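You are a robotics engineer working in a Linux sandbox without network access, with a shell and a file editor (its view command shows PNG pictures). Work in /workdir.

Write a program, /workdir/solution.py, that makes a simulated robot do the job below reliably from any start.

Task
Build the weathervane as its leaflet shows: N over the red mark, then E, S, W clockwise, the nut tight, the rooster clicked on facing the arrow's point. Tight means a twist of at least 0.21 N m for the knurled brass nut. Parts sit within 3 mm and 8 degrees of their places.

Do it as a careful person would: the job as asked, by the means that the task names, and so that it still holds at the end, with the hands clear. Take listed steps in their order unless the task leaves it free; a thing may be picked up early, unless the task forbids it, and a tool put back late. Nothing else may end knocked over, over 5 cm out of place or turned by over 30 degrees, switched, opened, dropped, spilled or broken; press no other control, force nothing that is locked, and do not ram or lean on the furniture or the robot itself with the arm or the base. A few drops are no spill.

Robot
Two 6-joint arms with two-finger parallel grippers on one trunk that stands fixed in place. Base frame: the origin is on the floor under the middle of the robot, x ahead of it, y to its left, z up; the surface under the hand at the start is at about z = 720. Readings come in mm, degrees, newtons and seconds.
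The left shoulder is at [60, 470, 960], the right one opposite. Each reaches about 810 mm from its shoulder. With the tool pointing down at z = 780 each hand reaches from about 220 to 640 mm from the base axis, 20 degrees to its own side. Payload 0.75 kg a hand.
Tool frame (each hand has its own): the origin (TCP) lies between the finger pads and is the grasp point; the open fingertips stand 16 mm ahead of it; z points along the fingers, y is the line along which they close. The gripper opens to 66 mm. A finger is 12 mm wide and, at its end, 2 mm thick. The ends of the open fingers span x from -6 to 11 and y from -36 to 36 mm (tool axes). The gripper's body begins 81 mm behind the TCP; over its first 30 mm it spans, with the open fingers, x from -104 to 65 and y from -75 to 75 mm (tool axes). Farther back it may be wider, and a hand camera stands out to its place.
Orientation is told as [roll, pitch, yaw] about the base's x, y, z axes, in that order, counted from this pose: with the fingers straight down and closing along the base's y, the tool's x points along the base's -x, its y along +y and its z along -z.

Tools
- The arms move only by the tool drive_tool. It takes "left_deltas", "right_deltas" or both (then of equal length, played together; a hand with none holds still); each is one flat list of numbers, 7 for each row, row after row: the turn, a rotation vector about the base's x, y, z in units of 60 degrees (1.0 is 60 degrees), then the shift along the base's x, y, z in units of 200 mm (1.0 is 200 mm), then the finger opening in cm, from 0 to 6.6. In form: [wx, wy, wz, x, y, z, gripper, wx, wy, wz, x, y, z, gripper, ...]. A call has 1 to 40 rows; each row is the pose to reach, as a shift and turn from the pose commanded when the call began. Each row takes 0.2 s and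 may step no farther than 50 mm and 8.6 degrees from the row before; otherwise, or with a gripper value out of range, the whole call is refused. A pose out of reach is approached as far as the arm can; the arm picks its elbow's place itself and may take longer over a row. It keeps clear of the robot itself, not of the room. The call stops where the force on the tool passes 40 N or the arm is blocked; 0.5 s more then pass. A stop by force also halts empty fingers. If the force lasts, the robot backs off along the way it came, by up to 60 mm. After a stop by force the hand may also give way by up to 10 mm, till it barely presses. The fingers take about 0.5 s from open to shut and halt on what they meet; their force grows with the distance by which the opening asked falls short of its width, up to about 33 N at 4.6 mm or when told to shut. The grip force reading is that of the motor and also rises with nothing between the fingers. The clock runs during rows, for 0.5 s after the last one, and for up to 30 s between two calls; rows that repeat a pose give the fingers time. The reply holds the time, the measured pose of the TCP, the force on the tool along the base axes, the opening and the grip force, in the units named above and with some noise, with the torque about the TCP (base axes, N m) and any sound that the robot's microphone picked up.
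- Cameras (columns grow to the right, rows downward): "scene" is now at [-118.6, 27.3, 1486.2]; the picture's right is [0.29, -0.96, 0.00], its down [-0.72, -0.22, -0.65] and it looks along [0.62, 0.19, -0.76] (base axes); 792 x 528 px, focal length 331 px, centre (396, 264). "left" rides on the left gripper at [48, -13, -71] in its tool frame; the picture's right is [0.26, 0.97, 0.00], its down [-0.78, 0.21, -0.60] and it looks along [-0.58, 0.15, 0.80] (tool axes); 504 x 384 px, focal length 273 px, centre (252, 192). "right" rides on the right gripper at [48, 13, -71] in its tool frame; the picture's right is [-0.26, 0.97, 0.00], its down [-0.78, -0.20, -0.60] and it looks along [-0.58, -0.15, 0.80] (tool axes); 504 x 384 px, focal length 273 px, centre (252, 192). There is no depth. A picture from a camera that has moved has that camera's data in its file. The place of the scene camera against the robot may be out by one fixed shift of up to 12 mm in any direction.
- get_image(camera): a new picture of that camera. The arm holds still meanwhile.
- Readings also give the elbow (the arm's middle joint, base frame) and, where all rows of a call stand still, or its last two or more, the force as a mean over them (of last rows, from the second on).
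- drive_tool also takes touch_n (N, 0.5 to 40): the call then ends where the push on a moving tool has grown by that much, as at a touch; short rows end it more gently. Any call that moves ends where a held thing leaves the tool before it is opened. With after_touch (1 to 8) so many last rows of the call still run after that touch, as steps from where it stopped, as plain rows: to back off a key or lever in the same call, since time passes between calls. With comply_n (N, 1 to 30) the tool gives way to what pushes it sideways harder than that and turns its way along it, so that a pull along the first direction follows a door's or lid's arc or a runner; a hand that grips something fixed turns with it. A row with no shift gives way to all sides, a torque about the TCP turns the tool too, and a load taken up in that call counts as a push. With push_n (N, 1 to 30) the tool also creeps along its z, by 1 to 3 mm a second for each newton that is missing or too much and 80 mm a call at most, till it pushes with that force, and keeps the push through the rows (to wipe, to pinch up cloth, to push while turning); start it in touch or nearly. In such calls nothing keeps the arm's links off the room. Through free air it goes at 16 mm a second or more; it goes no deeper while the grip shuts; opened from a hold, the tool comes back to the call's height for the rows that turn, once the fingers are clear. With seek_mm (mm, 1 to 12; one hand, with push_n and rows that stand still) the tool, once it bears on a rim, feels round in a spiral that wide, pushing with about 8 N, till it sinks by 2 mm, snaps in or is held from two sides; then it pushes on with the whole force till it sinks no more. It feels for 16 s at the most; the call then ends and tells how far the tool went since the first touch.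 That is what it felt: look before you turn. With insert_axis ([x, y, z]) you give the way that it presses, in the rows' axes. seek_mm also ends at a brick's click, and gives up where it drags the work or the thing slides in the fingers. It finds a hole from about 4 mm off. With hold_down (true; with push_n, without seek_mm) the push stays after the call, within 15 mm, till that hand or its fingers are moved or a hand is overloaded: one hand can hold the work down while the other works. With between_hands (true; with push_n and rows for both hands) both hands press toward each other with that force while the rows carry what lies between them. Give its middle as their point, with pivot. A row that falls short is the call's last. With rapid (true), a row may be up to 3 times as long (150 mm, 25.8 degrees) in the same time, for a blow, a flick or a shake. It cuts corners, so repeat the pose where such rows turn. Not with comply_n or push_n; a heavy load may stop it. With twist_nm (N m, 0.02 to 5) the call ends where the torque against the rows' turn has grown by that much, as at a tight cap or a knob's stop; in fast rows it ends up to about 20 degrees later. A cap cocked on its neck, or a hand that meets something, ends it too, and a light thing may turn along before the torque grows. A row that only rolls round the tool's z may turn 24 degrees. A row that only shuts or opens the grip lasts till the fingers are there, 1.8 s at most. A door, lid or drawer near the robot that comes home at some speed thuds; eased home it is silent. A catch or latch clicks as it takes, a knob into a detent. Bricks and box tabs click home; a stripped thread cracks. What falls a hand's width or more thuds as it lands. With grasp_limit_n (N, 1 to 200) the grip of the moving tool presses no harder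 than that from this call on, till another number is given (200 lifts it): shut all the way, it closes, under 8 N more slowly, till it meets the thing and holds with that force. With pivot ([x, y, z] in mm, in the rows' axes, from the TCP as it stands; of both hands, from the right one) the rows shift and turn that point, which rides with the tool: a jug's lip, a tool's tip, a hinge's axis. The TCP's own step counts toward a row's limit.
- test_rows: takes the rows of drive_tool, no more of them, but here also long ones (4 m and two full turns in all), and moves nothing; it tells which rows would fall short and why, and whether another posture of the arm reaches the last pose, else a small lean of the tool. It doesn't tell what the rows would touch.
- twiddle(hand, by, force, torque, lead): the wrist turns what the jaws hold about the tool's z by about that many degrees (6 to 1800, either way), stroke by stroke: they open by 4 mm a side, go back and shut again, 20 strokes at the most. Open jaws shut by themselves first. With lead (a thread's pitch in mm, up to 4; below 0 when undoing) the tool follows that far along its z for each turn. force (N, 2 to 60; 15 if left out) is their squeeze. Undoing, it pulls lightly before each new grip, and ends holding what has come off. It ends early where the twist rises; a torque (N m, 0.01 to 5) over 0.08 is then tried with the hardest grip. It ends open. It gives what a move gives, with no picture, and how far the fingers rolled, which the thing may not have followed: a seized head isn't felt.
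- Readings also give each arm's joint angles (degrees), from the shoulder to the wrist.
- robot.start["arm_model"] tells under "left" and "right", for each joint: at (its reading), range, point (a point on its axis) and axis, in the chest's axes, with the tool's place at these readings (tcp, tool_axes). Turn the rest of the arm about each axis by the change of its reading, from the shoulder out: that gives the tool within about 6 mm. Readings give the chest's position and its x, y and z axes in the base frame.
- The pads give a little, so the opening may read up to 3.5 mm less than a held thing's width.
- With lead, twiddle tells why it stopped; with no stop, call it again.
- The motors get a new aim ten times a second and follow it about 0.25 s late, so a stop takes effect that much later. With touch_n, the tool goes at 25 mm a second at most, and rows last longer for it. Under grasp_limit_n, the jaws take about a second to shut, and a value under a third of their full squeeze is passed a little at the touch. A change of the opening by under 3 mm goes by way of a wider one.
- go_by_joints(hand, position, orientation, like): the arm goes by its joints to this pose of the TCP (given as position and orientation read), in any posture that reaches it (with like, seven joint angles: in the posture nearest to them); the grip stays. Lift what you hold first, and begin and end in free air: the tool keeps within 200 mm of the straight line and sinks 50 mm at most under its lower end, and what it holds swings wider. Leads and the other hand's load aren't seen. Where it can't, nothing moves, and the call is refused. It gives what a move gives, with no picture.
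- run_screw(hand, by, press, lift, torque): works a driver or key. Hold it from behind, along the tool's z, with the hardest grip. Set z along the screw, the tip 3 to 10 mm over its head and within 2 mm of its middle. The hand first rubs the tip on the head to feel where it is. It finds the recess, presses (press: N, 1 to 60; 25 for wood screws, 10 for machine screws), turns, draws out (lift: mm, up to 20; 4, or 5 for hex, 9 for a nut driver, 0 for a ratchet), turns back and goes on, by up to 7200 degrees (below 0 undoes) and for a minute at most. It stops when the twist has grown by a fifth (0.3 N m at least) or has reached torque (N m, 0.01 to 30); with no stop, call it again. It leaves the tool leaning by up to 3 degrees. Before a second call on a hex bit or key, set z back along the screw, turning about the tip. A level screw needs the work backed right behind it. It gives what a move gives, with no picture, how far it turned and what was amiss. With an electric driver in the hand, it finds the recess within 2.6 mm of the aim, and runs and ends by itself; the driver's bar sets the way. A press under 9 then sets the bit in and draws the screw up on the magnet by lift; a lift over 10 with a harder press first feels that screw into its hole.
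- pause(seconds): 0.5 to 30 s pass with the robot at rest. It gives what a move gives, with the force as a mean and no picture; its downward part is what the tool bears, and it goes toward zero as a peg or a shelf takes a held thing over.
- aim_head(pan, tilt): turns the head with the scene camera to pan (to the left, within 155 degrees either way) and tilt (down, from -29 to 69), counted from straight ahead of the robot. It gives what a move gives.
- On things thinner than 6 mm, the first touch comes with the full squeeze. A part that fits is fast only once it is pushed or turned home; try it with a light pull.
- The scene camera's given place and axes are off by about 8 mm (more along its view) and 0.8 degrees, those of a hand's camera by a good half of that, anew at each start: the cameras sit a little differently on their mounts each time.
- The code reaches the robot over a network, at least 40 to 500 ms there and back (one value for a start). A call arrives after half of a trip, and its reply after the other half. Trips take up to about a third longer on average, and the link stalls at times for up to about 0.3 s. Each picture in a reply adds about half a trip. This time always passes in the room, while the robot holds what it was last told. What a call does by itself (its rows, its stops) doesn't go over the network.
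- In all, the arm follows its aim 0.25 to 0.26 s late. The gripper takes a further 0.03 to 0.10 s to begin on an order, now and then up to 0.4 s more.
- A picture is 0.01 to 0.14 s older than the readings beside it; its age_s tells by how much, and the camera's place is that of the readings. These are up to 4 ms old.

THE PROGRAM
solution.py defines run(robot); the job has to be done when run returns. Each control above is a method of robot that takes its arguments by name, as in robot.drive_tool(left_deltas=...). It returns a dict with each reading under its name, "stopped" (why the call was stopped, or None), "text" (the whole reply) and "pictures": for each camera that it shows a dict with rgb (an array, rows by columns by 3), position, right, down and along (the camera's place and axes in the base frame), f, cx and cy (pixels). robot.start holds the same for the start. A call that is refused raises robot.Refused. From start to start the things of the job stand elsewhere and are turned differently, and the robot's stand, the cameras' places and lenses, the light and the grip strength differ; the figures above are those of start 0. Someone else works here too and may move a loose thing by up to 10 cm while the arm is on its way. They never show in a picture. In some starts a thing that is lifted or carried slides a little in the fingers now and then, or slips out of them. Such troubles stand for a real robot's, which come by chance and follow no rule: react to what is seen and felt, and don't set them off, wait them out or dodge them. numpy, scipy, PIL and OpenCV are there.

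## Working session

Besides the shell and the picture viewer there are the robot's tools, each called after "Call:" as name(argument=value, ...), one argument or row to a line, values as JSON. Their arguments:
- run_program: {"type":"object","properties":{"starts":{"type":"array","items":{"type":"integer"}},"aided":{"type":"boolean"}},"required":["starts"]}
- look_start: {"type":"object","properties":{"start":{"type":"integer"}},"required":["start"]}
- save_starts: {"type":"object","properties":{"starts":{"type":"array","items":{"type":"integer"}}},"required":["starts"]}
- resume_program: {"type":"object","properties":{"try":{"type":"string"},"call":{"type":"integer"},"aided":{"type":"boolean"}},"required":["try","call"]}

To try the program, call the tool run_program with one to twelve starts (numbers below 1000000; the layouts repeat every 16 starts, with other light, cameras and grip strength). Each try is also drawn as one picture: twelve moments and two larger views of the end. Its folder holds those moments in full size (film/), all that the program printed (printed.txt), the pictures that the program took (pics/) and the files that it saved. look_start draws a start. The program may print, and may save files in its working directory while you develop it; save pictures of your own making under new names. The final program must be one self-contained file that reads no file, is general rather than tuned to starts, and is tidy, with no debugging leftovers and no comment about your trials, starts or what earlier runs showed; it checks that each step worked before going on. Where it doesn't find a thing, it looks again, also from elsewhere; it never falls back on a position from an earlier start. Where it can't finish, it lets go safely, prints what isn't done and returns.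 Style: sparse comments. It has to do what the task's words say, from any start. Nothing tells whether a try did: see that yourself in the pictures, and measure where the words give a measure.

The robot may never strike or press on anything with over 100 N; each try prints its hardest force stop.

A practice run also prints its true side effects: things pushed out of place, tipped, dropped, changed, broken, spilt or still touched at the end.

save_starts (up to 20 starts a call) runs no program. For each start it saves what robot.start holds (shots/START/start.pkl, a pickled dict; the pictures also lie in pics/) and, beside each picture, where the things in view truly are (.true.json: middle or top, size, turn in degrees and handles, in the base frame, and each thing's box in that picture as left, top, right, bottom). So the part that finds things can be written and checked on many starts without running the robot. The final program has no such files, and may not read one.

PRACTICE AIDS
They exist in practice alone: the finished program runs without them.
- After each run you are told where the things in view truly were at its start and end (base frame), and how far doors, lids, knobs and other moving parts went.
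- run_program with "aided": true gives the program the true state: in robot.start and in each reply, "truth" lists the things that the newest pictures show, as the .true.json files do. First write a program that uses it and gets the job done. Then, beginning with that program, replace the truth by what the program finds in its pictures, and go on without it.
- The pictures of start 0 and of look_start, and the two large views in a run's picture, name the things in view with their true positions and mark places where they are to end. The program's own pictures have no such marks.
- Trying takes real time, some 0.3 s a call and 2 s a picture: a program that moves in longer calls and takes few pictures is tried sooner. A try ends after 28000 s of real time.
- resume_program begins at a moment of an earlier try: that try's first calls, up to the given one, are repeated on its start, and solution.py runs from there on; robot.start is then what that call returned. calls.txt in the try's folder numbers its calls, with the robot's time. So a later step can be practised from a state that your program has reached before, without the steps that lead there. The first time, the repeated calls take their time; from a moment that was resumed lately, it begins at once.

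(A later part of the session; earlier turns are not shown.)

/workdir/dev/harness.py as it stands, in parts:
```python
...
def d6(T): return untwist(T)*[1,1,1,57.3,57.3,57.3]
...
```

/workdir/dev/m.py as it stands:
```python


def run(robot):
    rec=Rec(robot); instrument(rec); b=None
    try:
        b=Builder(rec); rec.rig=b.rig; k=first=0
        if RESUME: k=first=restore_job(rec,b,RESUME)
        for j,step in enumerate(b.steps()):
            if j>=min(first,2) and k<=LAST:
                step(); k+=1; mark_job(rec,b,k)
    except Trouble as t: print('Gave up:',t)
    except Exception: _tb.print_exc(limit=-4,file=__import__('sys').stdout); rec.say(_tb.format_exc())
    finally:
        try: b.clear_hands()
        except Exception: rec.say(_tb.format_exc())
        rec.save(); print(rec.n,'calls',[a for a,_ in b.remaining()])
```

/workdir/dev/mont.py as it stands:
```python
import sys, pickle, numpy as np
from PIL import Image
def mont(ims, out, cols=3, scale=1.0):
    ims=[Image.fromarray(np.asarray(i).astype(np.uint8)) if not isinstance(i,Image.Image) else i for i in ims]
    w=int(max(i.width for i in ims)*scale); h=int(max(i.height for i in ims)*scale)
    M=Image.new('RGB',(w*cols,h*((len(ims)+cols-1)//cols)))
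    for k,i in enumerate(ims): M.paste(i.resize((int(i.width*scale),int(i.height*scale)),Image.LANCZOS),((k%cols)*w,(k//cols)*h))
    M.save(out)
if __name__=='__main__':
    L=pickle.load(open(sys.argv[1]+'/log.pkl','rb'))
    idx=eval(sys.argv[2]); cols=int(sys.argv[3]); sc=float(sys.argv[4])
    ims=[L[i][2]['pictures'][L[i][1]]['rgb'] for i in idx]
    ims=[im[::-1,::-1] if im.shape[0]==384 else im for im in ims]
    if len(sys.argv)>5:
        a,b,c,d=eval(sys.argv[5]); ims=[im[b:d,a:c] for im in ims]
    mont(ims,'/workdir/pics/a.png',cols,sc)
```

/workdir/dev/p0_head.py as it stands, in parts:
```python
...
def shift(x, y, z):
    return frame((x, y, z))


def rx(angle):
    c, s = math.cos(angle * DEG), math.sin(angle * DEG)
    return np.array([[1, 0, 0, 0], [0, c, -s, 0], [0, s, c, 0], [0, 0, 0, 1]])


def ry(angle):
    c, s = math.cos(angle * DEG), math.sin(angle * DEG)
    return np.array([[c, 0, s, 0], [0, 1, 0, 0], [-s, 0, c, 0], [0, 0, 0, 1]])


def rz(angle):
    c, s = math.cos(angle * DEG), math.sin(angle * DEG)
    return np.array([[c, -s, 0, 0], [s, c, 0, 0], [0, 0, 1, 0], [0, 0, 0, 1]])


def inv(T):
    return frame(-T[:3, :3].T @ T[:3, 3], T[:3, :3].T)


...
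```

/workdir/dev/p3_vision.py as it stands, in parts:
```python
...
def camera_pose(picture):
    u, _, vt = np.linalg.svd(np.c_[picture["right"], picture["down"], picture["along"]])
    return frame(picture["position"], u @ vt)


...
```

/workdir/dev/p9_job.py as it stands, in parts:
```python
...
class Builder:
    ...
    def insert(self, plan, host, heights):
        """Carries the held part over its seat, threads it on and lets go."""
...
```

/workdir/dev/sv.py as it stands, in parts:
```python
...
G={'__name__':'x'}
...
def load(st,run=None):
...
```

```bash
cd /workdir; cut -c1-260 runs/019_start0/trace.txt | head -150
```

```text
[32 76s 148r]  board 12 err [ 0. -2.  1.] yaw 0 lean 0/0 (490.0 7.8 729.0 y-89.9 l0.1) base true [490.0, 10.0, 831.0] yaw -90.0 tilt 0 z [729.0, 934.0]
[41 110s 208r]   cands block  15 [(61, -115, 220, 0, 0), (45, 111, 179, 4, 1), (43, 53, 181, -3, 1)]
[41 110s 209r]  found block R.blo:56 L.blo:- L.blo:59 L.blo:64 L.blo:78 L.blo:- R.blo:51 R.blo:- R.blo:- R.blo:- R.blo:39 L.blo:- R.blo:- L.blo:- -
[41 110s 209r]  stock  ['cupola', 'roof', 'large ball', 'small ball', 'nut', 'cross', 'N', 'E', 'S', 'W', 'arrow', 'rooster']
[41 110s 249r]   read N:63 N:60 N:42 N:44 N:44 N:45 N:43 N:45 E:53 E:54 E:51 E:52 E:41 E:41 E:59 E:50 S:50 S:51 S:59 S:54 S:38 S:39 S:46 S:46 W:46 W:47 W:43 W:42 W:58 W:58 W:40 W:40
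[41 110s 294r]   cands cross  15 [(72, -171, -50, 8, 1), (71, -171, -51, 8, 2), (34, 63, 150, -6, 3)]
[45 146s 361r]   cands cross  17 [(74, -171, -51, 8, 0), (72, -171, -50, 7, 2), (34, 63, 150, -6, 3)]
[45 146s 364r]  found cross L.cro:75 L.cro:72 L.cro:- L.cro:- R.cro:- R.cro:- R.cro:- R.cro:65 R.cro:66 L.cro:- R.cro:- L.cro:- L.cro:74 L.cro:81 err [-0. -0. -0.] yaw -0 lean 0/0
[45 146s 400r]   cands cupola  17 [(83, -104, 136, 10, 1), (83, -104, 135, 10, 1), (41, 83, 173, 12, 6)]
[49 175s 460r]   cands cupola  19 [(86, -104, 135, 10, 0), (86, -103, 135, 9, 1), (44, 16, 175, 2, 8)]
[49 175s 463r]  found cupola L.cup:96 L.cup:- R.cup:82 R.cup:- R.cup:- R.cup:83 R.cup:84 L.cup:- R.cup:- L.cup:- L.cup:- L.cup:- L.cup:96 L.cup:96 err [-0. -0. -0.] yaw 0 lean 1/0
[49 175s 482r]   cands roof  19 [(76, -243, 135, 9, 1), (76, -243, 135, 9, 0), (48, 24, 184, -2, 3)]
[53 205s 544r]   cands roof  21 [(79, -243, 135, 9, 1), (78, -243, 135, 9, 0), (48, 24, 184, -2, 3)]
[53 205s 548r]  found roof R.roo:- R.roo:- R.roo:- R.roo:- R.roo:68 L.roo:77 R.roo:- L.roo:- L.roo:- L.roo:76 L.roo:84 L.roo:85 L.roo:86 L.roo:87 err [ 0. -0. -1.] yaw 1 lean 0/0
[53 205s 624r]   cands rooster  21 [(65, 165, 40, 9, 0), (44, 164, 40, 9, 0), (29, 26, 134, -3, 2)]
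[53 205s 629r]  found rooster R.roo:73 R.roo:60 R.roo:- R.roo:66 R.roo:- L.roo:- R.roo:- L.roo:- L.roo:- L.roo:- L.roo:- L.roo:- L.roo:- L.roo:- err [ 0. -0.  1.] yaw 0 lean 0/0
[53 205s 756r]   cands arrow  21 [(69, 214, 99, 9, 0), (54, 215, 100, 8, 0), (46, 37, 145, -11, 9)]
[58 247s 923r]   cands arrow  23 [(69, 214, 98, 10, 1), (57, 214, 99, 10, 0), (52, 272, -34, 2, 6)]
[58 247s 926r]  found arrow R.arr:68 R.arr:70 R.arr:- L.arr:- R.arr:- L.arr:- L.arr:- L.arr:- L.arr:- L.arr:- L.arr:- L.arr:- R.arr:69 R.arr:66 err [ 1. -0.  1.] yaw -0 lean 0/0
[58 247s 940r]   cands large ball  23 [(82, -172, 84, 9, 0), (35, 205, -160, -2, 18), (31, 133, 259, 0, 0)]
[58 247s 942r]  found large ball R.lar:- R.lar:76 R.lar:68 L.lar:86 R.lar:- L.lar:- L.lar:- L.lar:- L.lar:94 L.lar:93 L.lar:83 L.lar:82 R.lar:- R.lar:- err [-0. -0. -0.] yaw 0 lean 0/0
[58 247s 954r]   cands small ball  23 [(61, 198, -154, 1, 1), (49, 78, -70, 9, 0), (39, -163, 86, 9, 0)]
[62 281s 996r]   cands small ball  25 [(65, 198, -154, 1, 1), (49, 78, -70, 9, 0), (39, -163, 86, 9, 0)]
[62 281s 997r]  found small ball R.sma:- L.sma:- R.sma:76 L.sma:- L.sma:- L.sma:- L.sma:- L.sma:- L.sma:- L.sma:- R.sma:- R.sma:- R.sma:75 R.sma:73 err [-0. -1.  3.] yaw 0 lean 1/0
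[62 281s 1003r]   cands nut  25 [(70, 79, -70, 9, 0), (39, -163, 86, 9, 0), (36, 202, -154, 1, 10)]
[62 281s 1004r]  found nut R.nut:85 L.nut:- R.nut:- L.nut:- L.nut:- L.nut:- L.nut:- L.nut:- L.nut:- L.nut:- R.nut:- R.nut:- R.nut:- R.nut:- err [-0. -1.  0.] yaw 0 lean 0/0
[68 299s 1043r]   read N:61 N:45 N:21 N:22 N:31 N:33 N:28 N:31 E:32 E:34 E:39 E:40 E:24 E:24 E:68 E:49 S:28 S:26 S:64 S:43 S:26 S:23 S:36 S:37 W:29 W:30 W:25 W:26 W:62 W:63 W:24 W:24
[68 299s 1053r]  letters [('N', 'err [-0. -1.  1.] yaw 0 lean 0/0'), ('E', 'err [-0. -1.  1.] yaw -0 lean 1/0'), ('S', 'err [-0. -1.  1.] yaw 0 lean 0/0'), ('W', 'err [ 0. -1.  1.] yaw -0 lean 0/0')]
[68 299s 1053r] == step 1 cpu 245
[80 354s 1272r] took nut L10 w28 x0(0.0) open 26.7 L.nut:86 L.sma:- L.N:- L.E:- L.S:- L.W:77 L.roo:76 err [-0.9 -0.5  0. ]
[82 356s 1279r]  lifted L.nut:76 in hand [ 1.8 -0.5 -1.3 -0.7 -2.3 -2. ] 26.7
[84 361s 1293r]   see (-226.4 23.5 37.1 y149.5 l0.3) L.boa:83 L.nut:70 (-225.7 22.9 37.2 y149.7 l0.8) T(-224 21 40 y82 l3)
[90 370s 1310r]  set down L.nut:84 L.roo:- L.lar:- L.cro:- (440.1 238.0 726.9 y60.3 l0.6) nut true [442.0, 235.0, 736.0] yaw -8.0 tilt 0 z [729.0, 743.0]
[95 382s 1324r] took base L50 w8 x0(1.8) open 7.9 L.bas:73 L.cup:- err [-0.6 -0.2  0.3]
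[103 396s 1358r] shoved L.bas:80 L.N:- L.W:67 (355.0 8.2 728.8 y-148.3 l0.1) goal (358.8 11.5 728.8 y-149.6 l0.2) base true [356.0, 7.0, 831.0] yaw -149.0 tilt 0 z [729.0, 934.0]
[103 396s 1358r] == step 2 cpu 299
[109 413s 1379r] took cupola L50 w56 x-12(1.8) open 55.2 L.cup:90 L.roo:- L.lar:85 err [-0.5 -0.7  0.3]
[111 415s 1384r]  lifted L.cup:87 in hand [-0.9  0.   0.3  0.   0.9 -0.1] 55.2
[114 428s 1403r]   see (-3.2 0.0 223.4 y0.0 l0.2) L.bas:74 L.cup:86 L.rod:76 (-3.2 -1.5 223.5 y0.3 l1.2) T(-5 -2 222 y1 l0)
[117 435s 1417r]   see (-2.5 -1.1 223.3 y0.1 l1.1) R.bas:76 R.cup:89 R.rod:81 L.bas:81 L.cup:85 L.rod:76 (-4.0 -1.7 222.7 y0.2 l0.8) T(-3 -2 221 y0 l0)
[121 439s 1428r]   see (0.0 -0.6 214.3 y-0.2 l0.6) R.bas:76 R.cup:87 R.rod:82 L.bas:80 L.cup:84 L.rod:81 (-0.4 -1.3 214.1 y-0.2 l0.6) T(0 0 212 y0 l1)
[129 458s 1460r]  thread True [-0.6  0.3  0.7  0.4  0.1 -0.1] [-11.3, 10.5, 5.8] T(0 0 20 y0 l0)
[134 462s 1474r]   see (-0.7 0.3 20.8 y-0.2 l0.5) R.bas:71 R.cup:87 R.rod:71 L.bas:78 L.cup:94 L.rod:77 (-0.5 0.3 20.1 y0.0 l0.5) T(-1 1 20 y0 l0)
[134 462s 1474r] mounted cupola [0.6 0.1 0.5] T(-1 1 20 y0 l0)
[134 462s 1474r] == step 3 cpu 308
[142 483s 1505r] took roof L35 w22 x0(0.7) open 20.9 L.roo:80 L.lar:- L.nut:- err [-1.8  1.9 -0.2]
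[144 485s 1513r]  lifted L.roo:79 in hand [ 0.  -0.1 -0.9 -0.4  0.  -0.7] 20.9
[146 491s 1526r]   see (-0.9 0.7 228.6 y-179.9 l0.6) L.bas:- L.roo:80 L.rod:- (-1.0 0.0 228.8 y-179.1 l0.6) T(-1 1 227 y1 l1)
[149 497s 1540r]   see (-0.5 0.3 226.8 y-179.1 l0.3) R.bas:64 R.roo:79 R.rod:62 L.bas:- L.roo:80 L.rod:- (0.1 -0.2 226.9 y-179.1 l0.6) T(-1 1 225 y1 l1)
[152 500s 1549r]   see (0.4 -0.3 210.6 y180.0 l0.4) R.bas:64 R.roo:69 R.rod:64 L.bas:- L.roo:79 L.rod:- (0.1 -0.9 210.4 y-180.0 l0.3) T(-1 1 209 y0 l1)
[161 518s 1590r]  thread True [-0.5 -0.4  1.2 -0.1  0.2 -0.2] [5.3, -4.8, 8.9] T(-0 1 72 y0 l0)
[166 523s 1603r]   see (0.4 0.2 73.6 y179.8 l0.2) R.bas:63 R.roo:64 R.rod:68 L.bas:70 L.roo:76 L.rod:68 (0.5 0.4 72.4 y-179.7 l0.3) T(1 1 72 y0 l0)
[166 523s 1603r] mounted roof [0.6 0.4 0.4] T(1 1 72 y0 l0)
[166 523s 1603r] == step 4 cpu 315
[168 541s 1632r] MOVED large ball true [513.0, 239.0, 743.0] yaw -177.0 tilt 0 z [729.0, 757.0] from [504.0, 182.0, 743.0]
[169 541s 1635r] RAISE the large ball isn't where it was L.lar:1 L.cro:- L.nut:73
[169 541s 1635r] TROUBLE None L.lar:1 L.cro:- L.nut:73 [None, None]
[170 546s 1640r] MOVED large ball true [515.0, 249.0, 743.0] yaw -177.0 tilt 0 z [729.0, 757.0] from [514.0, 239.0, 743.0]
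[171 546s 1646r]  base (354.3 8.4 728.9 y-148.3 l0.2) (354.3 8.4 728.9 y-148.3 l0.2) base true [356.0, 7.0, 831.0] yaw -149.0 tilt 0 z [729.0, 934.0]
[194 604s 1737r]  stock L.bas:- L.bas:- L.bas:- R.bas:- R.bas:- R.bas:- R.bas:- L.bas:- L.bas:- L.bas:- R.bas:- R.bas:- R.bas:- R.bas:- lar:1/603 cro:69/3822 sma:56/381 nut:63/279 N:55/474 E:53/595 S:53/345 W:56/931 arr:65/2183 roo:62/2112 ['large ball']
[194 604s 1741r]   cands large ball  11 [(73, -239, 95, 9, 0), (32, 6, 153, 14, 45), (32, 46, 159, -4, 26)]
[194 604s 1742r]  found large ball L.lar:- L.lar:93 L.lar:90 L.lar:94 L.lar:- R.lar:- R.lar:- R.lar:- R.lar:77 R.lar:69 R.lar:- err [ 0. -1.  1.] yaw 0 lean 0/0
[200 625s 1774r] took large ball L25 w36 x0(0.0) open 34.1 L.lar:88 L.nut:- err [-0.  -0.3  0.7]
[202 627s 1780r]  lifted L.lar:89 in hand [-0.3 -0.4  1.3 -0.  -0.1  2.5] 34.1
[204 635s 1793r]   see (0.4 -0.5 224.6 y-0.1 l0.3) L.bas:64 L.lar:80 L.rod:64 (0.0 -0.6 225.0 y0.5 l0.1) T(0 0 224 y-175 l1)
[207 641s 1807r]   see (0.9 -0.6 222.7 y0.4 l0.4) R.bas:71 R.lar:72 R.rod:72 L.bas:68 L.lar:81 L.rod:67 (0.4 -1.1 222.6 y0.7 l0.3) T(1 -1 221 y-175 l1)
[210 644s 1814r]   see (0.4 -0.1 213.8 y0.0 l0.3) R.bas:71 R.lar:70 R.rod:73 L.bas:69 L.lar:82 L.rod:69 (0.3 -0.4 213.7 y0.3 l0.5) T(0 0 212 y-176 l1)
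[215 655s 1835r]  thread True [-0.2  0.8  1.4  0.5 -0.1  0.2] [4.3, -4.6, 9.8] T(1 1 106 y-176 l0)
[220 659s 1847r]   see (-0.1 0.5 107.5 y0.3 l0.4) R.bas:69 R.lar:78 R.rod:69 L.bas:68 L.lar:80 L.rod:69 (-0.4 -0.0 106.7 y1.6 l0.4) T(0 0 106 y-176 l0)
[220 659s 1847r] mounted large ball [0.4 0.7 0.2] T(0 0 106 y-176 l0)
[220 659s 1847r] == step 5 cpu 342
[226 678s 1866r] took cross L0 w24 x0(-0.2) open 23.5 L.cro:72 L.nut:- err [-1.4 -0.2 -0.2]
[228 680s 1871r]  lifted L.cro:69 in hand [-0.6  0.2 -0.2  0.1 -0.3  0.1] 23.5
[230 688s 1885r]   see (0.3 -1.0 228.5 y-0.1 l0.1) L.bas:71 L.cro:63 L.rod:64 (-0.1 -1.9 228.2 y-0.4 l0.3) T(-1 -1 227 y-90 l0)
[233 697s 1902r]   see (0.7 -1.1 226.5 y-0.6 l0.1) R.bas:71 R.cro:51 R.rod:73 L.bas:70 L.cro:63 L.rod:53 (0.7 -1.3 224.5 y-0.5 l0.1) T(0 0 226 y-90 l0)
[236 700s 1909r]   see (-0.0 -0.3 211.4 y-0.1 l0.4) R.bas:70 R.cro:53 R.rod:73 L.bas:70 L.cro:63 L.rod:60 (-0.5 -0.6 210.6 y-0.1 l0.4) T(-1 1 212 y-90 l0)
[244 715s 1930r]  thread True [-0.5  0.3 -1.   0.1 -0.1  0.2] [2.1, -5.2, 6.7] T(-0 1 134 y-90 l0)
[249 718s 1940r]   see (-0.3 0.2 132.6 y0.2 l0.2) R.bas:68 R.cro:55 R.rod:68 L.bas:70 L.cro:68 L.rod:69 (0.1 0.4 131.3 y0.3 l1.6) T(-0 1 134 y-90 l0)
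[249 718s 1940r] mounted cross [ 0.4 -2.7  1.7] T(-0 1 134 y-90 l0)
[249 718s 1941r] == step 6 cpu 349
[255 740s 1961r] took small ball R10 w27 x0(-0.2) open 25.1 R.sma:81 R.N:- R.E:83 R.S:72 R.W:- err [1.5 1.  0.3]
[257 742s 1965r]  lifted R.sma:73 in hand [ 0.8  0.2  1.3 -0.2 -0.8 -0.4] 25.1
[259 750s 1975r]   see (0.2 -0.4 230.3 y-44.9 l0.4) R.bas:67 R.sma:69 R.rod:35 (1.3 1.2 230.5 y-46.5 l0.3) T(2 2 228 y-73 l2)
[262 758s 1990r]   see (-0.3 -1.3 229.3 y-46.5 l0.3) L.bas:65 L.sma:76 L.rod:61 R.bas:66 R.sma:66 R.rod:44 (1.1 0.5 226.9 y-47.4 l0.6) T(2 1 226 y-73 l2)
[266 763s 1998r]   see (-0.8 0.1 210.8 y-45.0 l0.2) L.bas:66 L.sma:84 L.rod:63 R.bas:69 R.sma:65 R.rod:- (1.1 2.3 209.8 y-45.3 l0.3) T(2 3 210 y-71 l2)
[277 783s 2026r]  thread True [ 0.7 -2.9  1.5 -1.1  0.2  0.2] [3.2, 5.7, 5.6] T(1 1 151 y-70 l2)
[282 787s 2036r]   see (-1.9 -2.5 151.5 y-45.0 l1.0) L.bas:66 L.sma:74 L.rod:61 R.bas:66 R.sma:64 R.rod:52 (-0.5 -0.6 149.5 y-45.7 l0.6) T(0 0 150 y-70 l0)
[282 787s 2036r] mounted small ball [ 0.8 -0.5  0.7] T(0 0 150 y-70 l0)
[282 787s 2036r] == step 7 cpu 355
[293 821s 2074r] took nut L0 w28 x0(1.7) open 26.7 L.nut:80 err [-0.1  0.2 -0.1]
[295 823s 2078r]  lifted L.nut:78 in hand [-1.3  0.2 -0.9 -0.  -1.1 -0.1] 26.7
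[297 828s 2085r]   see (1.0 -1.4 225.6 y164.9 l0.3) L.bas:66 L.nut:81 L.rod:69 (0.6 -1.2 225.8 y165.4 l1.4) T(0 0 227 y99 l2)
[300 834s 2098r]   see (1.3 -0.5 226.4 y165.2 l1.4) R.bas:62 R.nut:52 R.rod:63 L.bas:67 L.nut:79 L.rod:69 (0.3 -0.8 226.5 y164.6 l3.4) T(0 0 228 y98 l2)
[303 837s 2104r]   see (0.3 -0.4 212.7 y165.0 l0.4) R.bas:67 R.nut:51 R.rod:66 L.bas:69 L.nut:75 L.rod:82 (-0.3 -0.4 212.6 y164.7 l0.4) T(-1 1 213 y99 l3)
[306 843s 2113r]  thread True [ 0.1 -0.8 -0.4 -0.3  0.2  0.3] [2.7, -7.3, 8.1] T(0 0 176 y98 l0)
[311 847s 2122r]   see (0.4 0.5 175.7 y165.3 l0.4) R.bas:67 R.nut:60 R.rod:47 L.bas:66 L.nut:77 L.rod:54 (-0.0 0.0 175.6 y166.3 l0.8) T(0 0 176 y98 l0)
[311 847s 2122r] mounted nut [0.  5.6 1. ] T(0 0 176 y98 l0)
[311 847s 2122r] == step 8 cpu 364
[314 862s 2136r]   see (-0.0 0.0 175.6 y166.3 l0.8) L.bas:78 L.nut:84 L.rod:69 (0.3 -1.0 172.4 y166.2 l2.1) T(0 0 176 y98 l0)
[318 871s 2149r]   see (0.3 -1.0 172.4 y166.2 l2.1) R.bas:65 R.nut:56 R.rod:- L.bas:78 L.nut:82 L.rod:70 (0.0 -0.6 173.5 y160.5 l2.9) T(0 0 176 y98 l0)
[325 890s 2179r]  stroke 273 [-59.9  42.4  51.8   4.4  82.3 139.2] 24.8 [0.34, 0.09, 0.07] False T(-1 -1 175 y-163 l1) base true [356.0, 7.0, 832.0] yaw -149.0 tilt 0 z [729.0, 935.0]
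[333 915s 2212r]  stroke 273 [-60.1  42.   52.4   4.8  81.5 138.9] 24.8 [0.46, 0.32, 0.08] False T(0 0 174 y-70 l0) base true [356.0, 7.0, 831.0] yaw -149.0 tilt 0 z [729.0, 934.0]
[344 945s 2247r]  stroke 273 [-59.9  42.5  52.6   4.3  80.9 139.3] 25.0 [0.17, 0.38, 0.12] False T(0 0 174 y20 l0) base true [357.0, 6.0, 831.0] yaw -149.0 tilt 0 z [729.0, 934.0]
[355 975s 2289r]  stroke 273 [-60.1  42.1  52.6   4.3  81.6 138.9] 25.0 [-0.41, -0.29, 0.04] False T(0 0 173 y110 l0) base true [356.0, 6.0, 832.0] yaw -149.0 tilt 0 z [729.0, 934.0]
[366 1006s 2332r]  stroke 273 [-60.   42.4  52.7   4.2  81.4 139.2] 25.0 [-0.03, 0.13, 0.08] False T(0 0 172 y-161 l0) base true [356.0, 6.0, 831.0] yaw -149.0 tilt 0 z [729.0, 934.0]
[377 1035s 2375r]  stroke 273 [-59.9  41.9  52.6   4.   81.7 139.3] 25.3 [-0.22, -0.11, 0.04] False T(0 0 172 y-70 l0) base true [356.0, 7.0, 832.0] yaw -149.0 tilt 0 z [729.0, 935.0]
[388 1065s 2414r]  stroke 273 [-60.   42.3  53.7   4.3  80.3 139.4] 24.7 [-0.55, -0.23, 0.0] False T(0 0 171 y19 l0) base true [356.0, 7.0, 831.0] yaw -149.0 tilt 0 z [729.0, 934.0]
[396 1090s 2446r]  stroke 273 [-60.1  42.1  53.    4.7  81.1 138.9] 24.7 [-0.47, -0.49, 0.06] False T(0 0 170 y110 l0) base true [356.0, 7.0, 832.0] yaw -149.0 tilt 0 z [729.0, 934.0]
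[407 1114s 2469r] !! drive_tool ['stopped in row 6 (left hand): the torque grew by the amount asked; the commanded pose is now the measured one']
[409 1116s 2474r]    wring -98.8 -99.7 [-0.23, -0.28, 0.23]
[410 1118s 2478r]    wring -96.3 -97.3 [0.1, 0.24, 0.33]
[411 1119s 2481r]    wring -93.8 -94.7 [-0.22, -0.19, 0.25]
[412 1120s 2485r]    wring -91.3 -92.5 [0.08, 0.19, 0.36]
[413 1122s 2488r]    wring -88.8 -89.9 [-0.23, -0.27, 0.32]
[414 1123s 2492r]    wring -86.3 -87.9 [-0.02, 0.18, 0.46]
[414 1123s 2492r]  stroke 46 [-60.1  42.3  52.9   4.3  81.2 -87.9] 25.1 [-0.02, 0.18, 0.46] True T(0 0 170 y69 l0) base true [356.0, 7.0, 831.0] yaw -149.0 tilt 0 z [729.0, 934.0]
[419 1127s 2501r]   see (0.0 -0.6 169.0 y160.5 l2.9) R.bas:69 R.nut:60 R.rod:76 L.bas:75 L.nut:78 L.rod:76 (-0.0 0.1 169.6 y151.1 l2.0) T(0 0 170 y69 l0)
[419 1127s 2501r] == step 9 cpu 370
[425 1146s 2517r] took S R0 w5 x0(-0.6) open 4.1 R.S:59 R.N:68 R.E:69 R.W:- R.roo:- err [ 0.3 -0.4  0.9]
[427 1148s 2522r]  lifted R.S:63 in hand [-1.3 -0.9  1.2 -0.6 -0.4  2.3] 4.1
[429 1152s 2528r]   see (2.4 65.7 37.8 y90.2 l0.4) R.cro:64 R.S:64 (4.2 66.9 37.7 y90.4 l0.9) T(-65 4 36 y178 l2)
[432 1161s 2541r]   see (0.9 66.1 38.5 y90.4 l1.0) L.cro:56 L.S:78 R.cro:75 R.S:60 (3.7 66.4 38.7 y91.2 l1.0) T(-65 3 37 y178 l2)
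[436 1165s 2548r]   see (0.3 66.3 26.8 y89.9 l0.2) L.cro:55 L.S:76 R.cro:76 R.S:63 (2.6 66.9 26.2 y89.9 l0.1) T(-67 2 24 y176 l1)
[443 1177s 2568r]  thread True [-0.6  1.5  1.8  0.7  0.1 -0.1] [0.1, 0.2, 11.3] T(-66 0 4 y177 l0)
[448 1181s 2578r]   see (-1.5 65.5 5.9 y89.9 l0.8) L.cro:55 L.S:82 R.cro:69 R.S:62 (-0.1 66.0 5.5 y89.0 l0.9) T(-66 1 4 y177 l0)
[448 1181s 2578r] mounted S [0.1 1.5 1.3] T(0 66 138 y87 l0)
[448 1181s 2578r] == step 10 cpu 376
[459 1208s 2602r] took E R20 w5 x0(-0.3) open 3.7 R.E:70 R.N:- R.W:58 R.arr:- R.roo:- err [ 0.6 -0.4 -0.6]
[461 1210s 2607r]  lifted R.E:71 in hand [-1.3  1.   0.3  1.8  0.4  0.1] 3.9
[463 1215s 2616r]   see (-65.3 -0.4 42.5 y-0.3 l0.4) R.cro:69 R.E:69 (-63.5 -1.3 42.2 y-0.5 l1.0) T(1 -65 38 y89 l0)
[466 1220s 2623r]   see (-63.6 -1.5 40.7 y-0.5 l0.8) L.cro:52 L.E:78 R.cro:69 R.E:72 (-63.8 -1.5 39.0 y-0.8 l0.8) T(1 -64 36 y90 l1)
[471 1226s 2630r]   see (-66.9 -0.0 20.2 y0.2 l0.2) L.cro:52 L.E:74 R.cro:72 R.E:71 (-66.3 -0.6 19.6 y0.1 l0.3) T(-0 -66 17 y91 l1)
[475 1234s 2641r]  thread True [-1.8 -0.9  2.2 -0.3  0.9  0.1] [7.8, 14.4, 16.3] T(-0 -66 3 y90 l1)
[480 1238s 2652r]   see (-67.7 -0.8 6.4 y-0.0 l0.8) L.cro:52 L.E:71 R.cro:64 R.E:69 (-66.3 0.2 6.0 y-0.1 l0.5) T(-0 -66 4 y90 l0)
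[480 1238s 2652r] mounted E [0.3 2.  0.5] T(-67 1 138 y0 l0)
[480 1238s 2652r] == step 11 cpu 382
[487 1256s 2668r] took N R20 w5 x0(0.3) open 3.8 R.N:65 R.W:65 R.roo:- err [-0.6 -0.5  0.3]
[489 1258s 2672r]  lifted R.N:64 in hand [-0.9  0.2  0.5  0.4  0.1 -1.2] 3.8
[491 1264s 2679r]   see (0.6 -64.6 38.1 y89.8 l0.4) R.cro:74 R.N:65 (3.2 -63.5 37.6 y90.3 l0.5) T(64 2 35 y-179 l2)
[494 1273s 2691r]   see (0.1 -65.2 37.8 y90.4 l0.8) L.cro:48 L.N:83 R.cro:74 R.N:66 (2.4 -65.0 36.4 y90.6 l0.5) T(65 2 35 y-179 l1)
[497 1276s 2699r]   see (-0.5 -65.9 21.8 y90.3 l0.4) L.cro:51 L.N:81 R.cro:75 R.N:65 (1.6 -65.3 21.0 y90.4 l0.8) T(66 1 20 y-179 l1)
[504 1304s 2763r]   pressed (4,) {'seek_mm': 3} moved [-1.5  4.2 -9.5]
[505 1306s 2769r]  thread True [-3.9 -0.4  0.8  0.4  0.4  0.2] [-4.3, 0.5, -8.0] T(65 0 4 y-178 l1)
[510 1310s 2785r]   see (0.5 -70.1 5.0 y90.2 l0.6) L.cro:29 L.N:86 R.cro:49 R.N:64 (0.1 -69.6 4.5 y89.6 l1.1) T(66 -0 4 y-179 l0)
[510 1310s 2785r] RAISE the N doesn't sit right 
[510 1310s 2785r] TROUBLE None  [None, None]
[513 1323s 2805r]  base (353.9 8.7 728.9 y-148.4 l0.2) (340.1 18.1 728.9 y-157.3 l0.2) base true [352.0, 8.0, 831.0] yaw -151.0 tilt 0 z [729.0, 934.0]
[540 1397s 2904r]  stock L.bas:75 R.bas:- R.bas:- R.bas:- R.bas:- R.bas:- L.bas:- L.bas:- L.bas:- R.bas:72 R.bas:- R.bas:- R.bas:- R.bas:- E:62/1021 S:63/886 W:54/880 arr:65/2421 roo:62/2766 ['N']
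[540 1397s 2907r]   read N:18 N:17 N:18 N:16 N:26 N:26 N:17 N:15
[547 1412s 2924r]   read N:19 N:20 N:18 N:18 N:28 N:25 N:11 N:11
```

View /workdir/runs/019_start4/film.png

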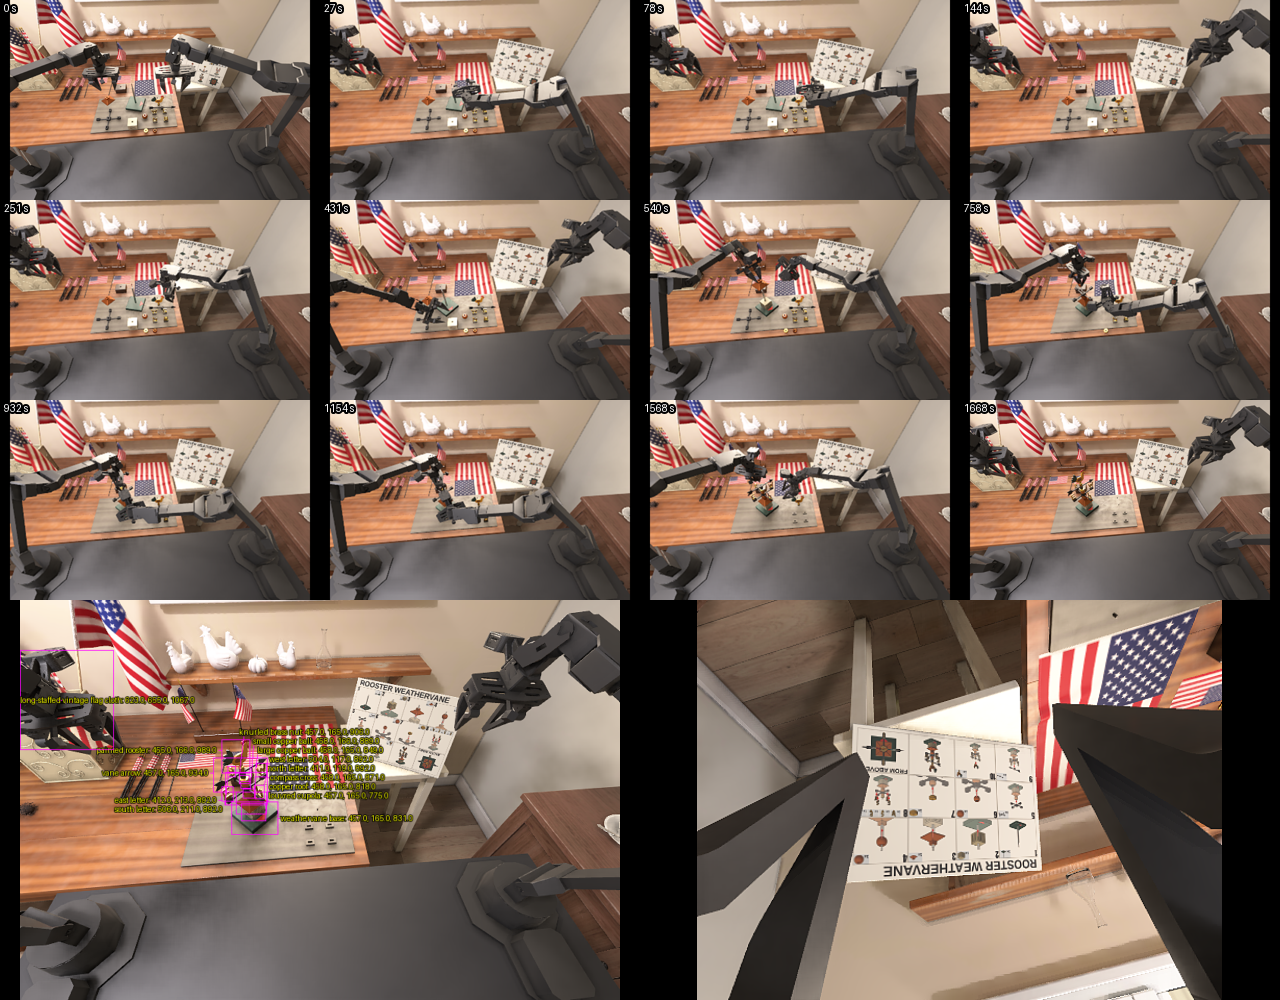

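```bash
cd /workdir; cut -c1-250 runs/019_start0/trace.txt | sed -n '151,175p'; echo; grep -n "== step\|RAISE" runs/019_start1/trace.txt | cut -c1-200
```

```text
[547 1412s 2924r]  letters [('N', False)]
[547 1412s 2941r]   cands N  15 [(46, 107, 146, 7, 23), (41, 75, 141, 10, 18), (40, 38, 146, 10, 19)]
[547 1412s 3004r]   cands N tumbled 15 [(56, 78, 144, 15, 85), (56, 18, 143, 15, 85), (53, 67, 144, 13, 82)]
[551 1452s 3049r]   cands N  17 [(50, 52, 146, 5, 38), (49, 70, 146, 3, 44), (45, 56, 146, -3, 40)]
[551 1452s 3109r]   cands N tumbled 17 [(53, 34, 143, 17, 81), (53, 20, 143, 15, 87), (53, 64, 145, 11, 74)]
[551 1452s 3110r]  found N L.N:81 L.N:- R.N:37 R.N:44 R.N:- R.N:21 R.N:- L.N:- L.N:- R.N:- R.N:- R.N:- R.N:73 R.N:40 err [ 244. -112. -154.] yaw 160 lean 86/0
[557 1498s 3144r] took W R20 w5 x0(0.8) open 4.0 R.W:68 R.roo:- err [ 0.7 -0.2  0.1]
[559 1500s 3149r]  lifted R.W:79 in hand [-0.5 -0.  -0.2  0.7 -0.9 -1.2] 3.9
[562 1512s 3167r]   see (67.2 1.2 34.9 y-0.0 l0.3) R.cro:63 R.W:71 (67.6 3.8 33.7 y0.2 l1.0) T(-4 67 32 y91 l1)
[565 1519s 3180r]   see (66.8 2.1 32.2 y0.2 l0.9) L.cro:60 L.W:70 R.cro:64 R.W:74 (67.9 4.8 32.1 y1.2 l1.2) T(-5 68 31 y91 l1)
[568 1522s 3186r]   see (66.5 0.0 26.0 y-0.1 l0.2) L.cro:60 L.W:70 R.cro:64 R.W:73 (67.6 2.4 25.3 y0.1 l0.2) T(-2 68 24 y90 l1)
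[572 1534s 3216r] !! drive_tool ['the right tool went since the first touch: [-0.8, 1.2, -11.9]', 'stopped in row 2 (right hand): it sank and bears again, or is held from two sides; the commanded pose is now t']
[573 1534s 3218r]   pressed (4,) {'seek_mm': 3} moved [ -0.9   1.1 -11.8]
[574 1536s 3221r]  thread True [-2.  -1.8  1.1 -0.4  0.8  0.3] [4.3, 8.9, 1.2] T(-0 65 4 y90 l2)
[579 1540s 3231r]   see (64.3 -1.8 5.3 y0.1 l0.9) L.cro:61 L.W:70 R.cro:66 R.W:61 (66.4 -1.2 4.7 y0.5 l2.3) T(0 66 4 y90 l0)
[579 1540s 3231r] mounted W [1.2 0.7 2.4] T(66 -0 138 y0 l0)
[579 1540s 3231r] == step 12 cpu 524
[579 1540s 3233r] RAISE no way to bring the N within reach 
[579 1540s 3233r] TROUBLE None  [None, None]
[582 1554s 3249r]  base (349.1 10.6 728.8 y-150.3 l0.5) (349.1 10.6 728.8 y-150.3 l0.5) base true [352.0, 8.0, 831.0] yaw -151.0 tilt 0 z [729.0, 934.0]
[607 1628s 3322r]  stock R.bas:- R.bas:- R.bas:- R.bas:- L.bas:77 L.bas:- L.bas:- L.bas:- L.bas:79 R.bas:68 R.bas:- R.bas:- R.bas:- R.bas:- N:45/908 E:61/744 S:58/859 W:69/1392 arr:63/2224 roo:62/2801 []
[607 1628s 3323r] RAISE no way to bring the N within reach 
[607 1628s 3323r] TROUBLE None  [None, None]
[609 1635s 3329r]  base (349.7 10.4 728.8 y-150.4 l0.5) (349.7 10.4 728.8 y-150.4 l0.5) base true [352.0, 8.0, 831.0] yaw -151.0 tilt 0 z [729.0, 934.0]
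[634 1710s 3408r]  stock R.bas:- R.bas:- R.bas:- R.bas:- L.bas:78 L.bas:- L.bas:- L.bas:- L.bas:80 R.bas:69 R.bas:- R.bas:- R.bas:- R.bas:- N:45/939 E:61/740 S:57/857 W:69/1302 arr:62/2229 roo:63/2801 []

30:[72 312s 1107r] == step 1 cpu 253
31:[83 363s 1298r] RAISE the fingers didn't get the cross L.cro:72 L.roo:-
42:[150 532s 1661r] RAISE the arrow slipped out of the right hand 
58:[229 746s 2105r] == step 2 cpu 470
67:[264 819s 2210r] == step 3 cpu 477
78:[307 906s 2331r] == step 4 cpu 484
87:[338 967s 2425r] == step 5 cpu 495
96:[374 1029s 2499r] == step 6 cpu 501
105:[407 1090s 2575r] == step 7 cpu 507
116:[443 1163s 2670r] == step 8 cpu 513
135:[553 1443s 3124r] == step 9 cpu 519
144:[581 1493s 3212r] == step 10 cpu 525
155:[620 1575s 3339r] == step 11 cpu 532
166:[654 1637s 3417r] == step 12 cpu 537
181:[710 1760s 3569r] RAISE the E has shifted too far in the fingers 
183:[712 1771s 3593r] RAISE the right arm has no clear way 
201:[760 2006s 4110r] RAISE no way to bring the E within reach 
205:[789 2118s 4228r] RAISE no way to bring the E within reach 
209:[818 2198s 4320r] RAISE no way to bring the E within reach 
213:[848 2277s 4429r] RAISE no way to bring the E within reach 
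```

```bash
cd /workdir/dev; cat > /tmp/mnt.py <<'EOF'
import sys,pickle; sys.path.insert(0,'/workdir/dev')
from sv import *
globals().update({k:v for k,v in G.items() if not k.startswith('__') and k!='load'})
def told(r,side):
    roll,pitch,yaw=r[side+'_orientation']; return shift(*r[side+'_position'])@rz(yaw)@ry(pitch)@rx(roll)@ry(180)
for st in (0,1,4):
    L=pickle.load(open('/workdir/runs/019_start%d/log.pkl'%st,'rb')); s=L[0][2]
    for side in ('left','right'):
        M=inv(told(s,side))@camera_pose(s['pictures'][side]); D=[];last=s
        for name,kw,r in L[1:]:
            if name=='get_image':
                if kw['camera']==side: D.append(d6(inv(told(last,side))@camera_pose(r['pictures'][side])@inv(M)))
            else: last=r
        D=np.array(D); np.set_printoptions(precision=2); print(st,side,M[:3,3],'median',np.median(D,0),'mad',np.median(np.abs(D-np.median(D,0)),0)*1.48,len(D))
EOF
python3 /tmp/mnt.py; cat ../start0/pics/000_right.json; echo; python3 - <<'EOF'
import pickle
L=pickle.load(open('/workdir/runs/019_start0/log.pkl','rb'))
for i in range(489,498):
    n,kw,r=L[i]
    print(i,n,kw.get('camera'),r.get('right_position'),r.get('right_orientation'),[ (k,p['position']) for k,p in (r.get('pictures') or {}).items()], r.get('t'), list(r) if i==491 else '')
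EOF
```

```text
0 left [ 47.83 -12.32 -70.88] median [ 0.25 -0.3   0.08 -0.06 -0.07 -0.02] mad [0.19 0.25 0.25 0.06 0.05 0.04] 105
0 right [ 48.27  11.55 -71.37] median [ 0.44  1.64  0.18 -0.08 -0.02  0.02] mad [0.66 1.16 0.53 0.05 0.05 0.05] 97
1 left [ 48.27 -12.94 -70.6 ] median [-0.42  0.07 -0.17 -0.03 -0.04  0.03] mad [0.28 0.24 0.22 0.06 0.05 0.05] 118
1 right [ 46.82  13.5  -70.99] median [ 0.72 -1.04  0.07 -0.11 -0.03  0.03] mad [0.73 0.85 0.42 0.05 0.05 0.05] 113
4 left [ 48.39 -12.61 -70.45] median [-0.29 -0.22 -0.21 -0.11 -0.03  0.02] mad [0.28 0.22 0.28 0.12 0.08 0.05] 108
4 right [ 46.87  12.54 -71.11] median [ 1.75  0.06  1.25 -0.11  0.15 -0.17] mad [0.45 0.74 0.6  0.13 0.05 0.05] 69
{"position": [273.3, -137.3, 1132.0], "right": [0.2551, 0.9669, -0.0131], "down": [0.7794, -0.1975, 0.5945], "along": [0.5721, -0.1619, -0.804], "f": 272.7, "cx": 252.0, "cy": 192.0, "age_s": 0.09}
489 get_image right None None [('right', array([ 309.3, -195.2,  855.7]))] None 
490 drive_tool None [324.4, 56.8, 945.1] [1.4, -19.2, 122.2] [] 1264.1 
491 get_image right None None [('right', array([351.4,  -8.7, 996.6]))] None ['stopped', 'text', 'taken', 'truth', 'pictures']
492 drive_tool None [324.5, 58.0, 945.1] [1.1, -19.3, 122.4] [] 1272.8 
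493 get_image left None None [('left', array([431.7, 166.7, 854. ]))] None 
494 get_image right None None [('right', array([351.6,  -7.6, 996.5]))] None 
495 drive_tool None [325.2, 58.5, 930.3] [1.2, -19.4, 122.0] [] 1275.8 
496 get_image left None None [('left', array([432.1, 166.3, 854.1]))] None 
497 get_image right None None [('right', array([352.1,  -7.4, 981.3]))] None 
```

```bash
cd /workdir/dev; cat > /tmp/mnt.py <<'EOF'
import sys,pickle; sys.path.insert(0,'/workdir/dev')
from sv import *
globals().update({k:v for k,v in G.items() if not k.startswith('__') and k!='load'})
def told(r,side):
    roll,pitch,yaw=r[side+'_orientation']; return shift(*r[side+'_position'])@rz(yaw)@ry(pitch)@rx(roll)@ry(180)
np.set_printoptions(precision=2)
for st in range(8):
    L=pickle.load(open('/workdir/runs/019_start%d/log.pkl'%st,'rb')); s=L[0][2]
    for side in ('left','right'):
        A=[];b=[];last=s
        for name,kw,r in L[1:]:
            if name=='get_image':
                if kw['camera']==side:
                    T=told(last,side); A.append(np.c_[T[:3,:3],np.eye(3)]); b.append(r['pictures'][side]['position']-T[:3,3])
            else: last=r
        A=np.concatenate(A);b=np.concatenate(b); x=np.linalg.lstsq(A,b,rcond=None)[0]; e=(A@x-b).reshape(-1,3)
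        print(st,side,x,'mad',np.median(np.abs(e),0)*1.48)
EOF
python3 /tmp/mnt.py
```

```text
0 left [ 48.07 -12.73 -70.92   0.06   0.29  -0.28] mad [0.13 0.16 0.19]
0 right [ 48.07  12.74 -70.9   -0.29  -1.25   0.14] mad [0.17 0.16 0.16]
1 left [ 48.04 -12.71 -70.89  -0.25  -0.17  -0.22] mad [0.18 0.18 0.18]
1 right [ 48.08  12.74 -70.94   0.98   0.62   0.09] mad [0.17 0.17 0.19]
2 left [ 48.05 -12.69 -70.88   0.1   -0.29  -0.19] mad [0.18 0.17 0.21]
2 right [ 48.02  12.74 -70.88  -0.36   0.88   0.11] mad [0.14 0.22 0.19]
3 left [ 48.11 -12.74 -71.01   0.21   0.19  -0.35] mad [0.17 0.15 0.21]
3 right [ 48.1   12.72 -70.96  -0.67  -0.74   0.02] mad [0.17 0.13 0.21]
4 left [ 48.01 -12.73 -70.9   -0.41   0.04  -0.31] mad [0.21 0.2  0.2 ]
4 right [ 48.04  12.8  -70.85   1.39  -0.25   0.21] mad [0.15 0.17 0.18]
5 left [ 49.93 -13.23 -69.43   0.09  -0.28  -0.27] mad [0.15 0.18 0.23]
5 right [ 48.02  12.73 -70.93  -0.31   1.22   0.12] mad [0.17 0.14 0.18]
6 left [ 48.07 -12.73 -70.93   0.11   0.29  -0.29] mad [0.15 0.21 0.16]
6 right [ 48.04  12.74 -70.88  -0.6   -1.08   0.19] mad [0.15 0.17 0.15]
7 left [ 48.04 -12.75 -70.89   0.01   0.25  -0.22] mad [0.15 0.15 0.2 ]
7 right [ 48.03  12.73 -70.85  -0.15  -0.96   0.17] mad [0.17 0.17 0.2 ]
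```

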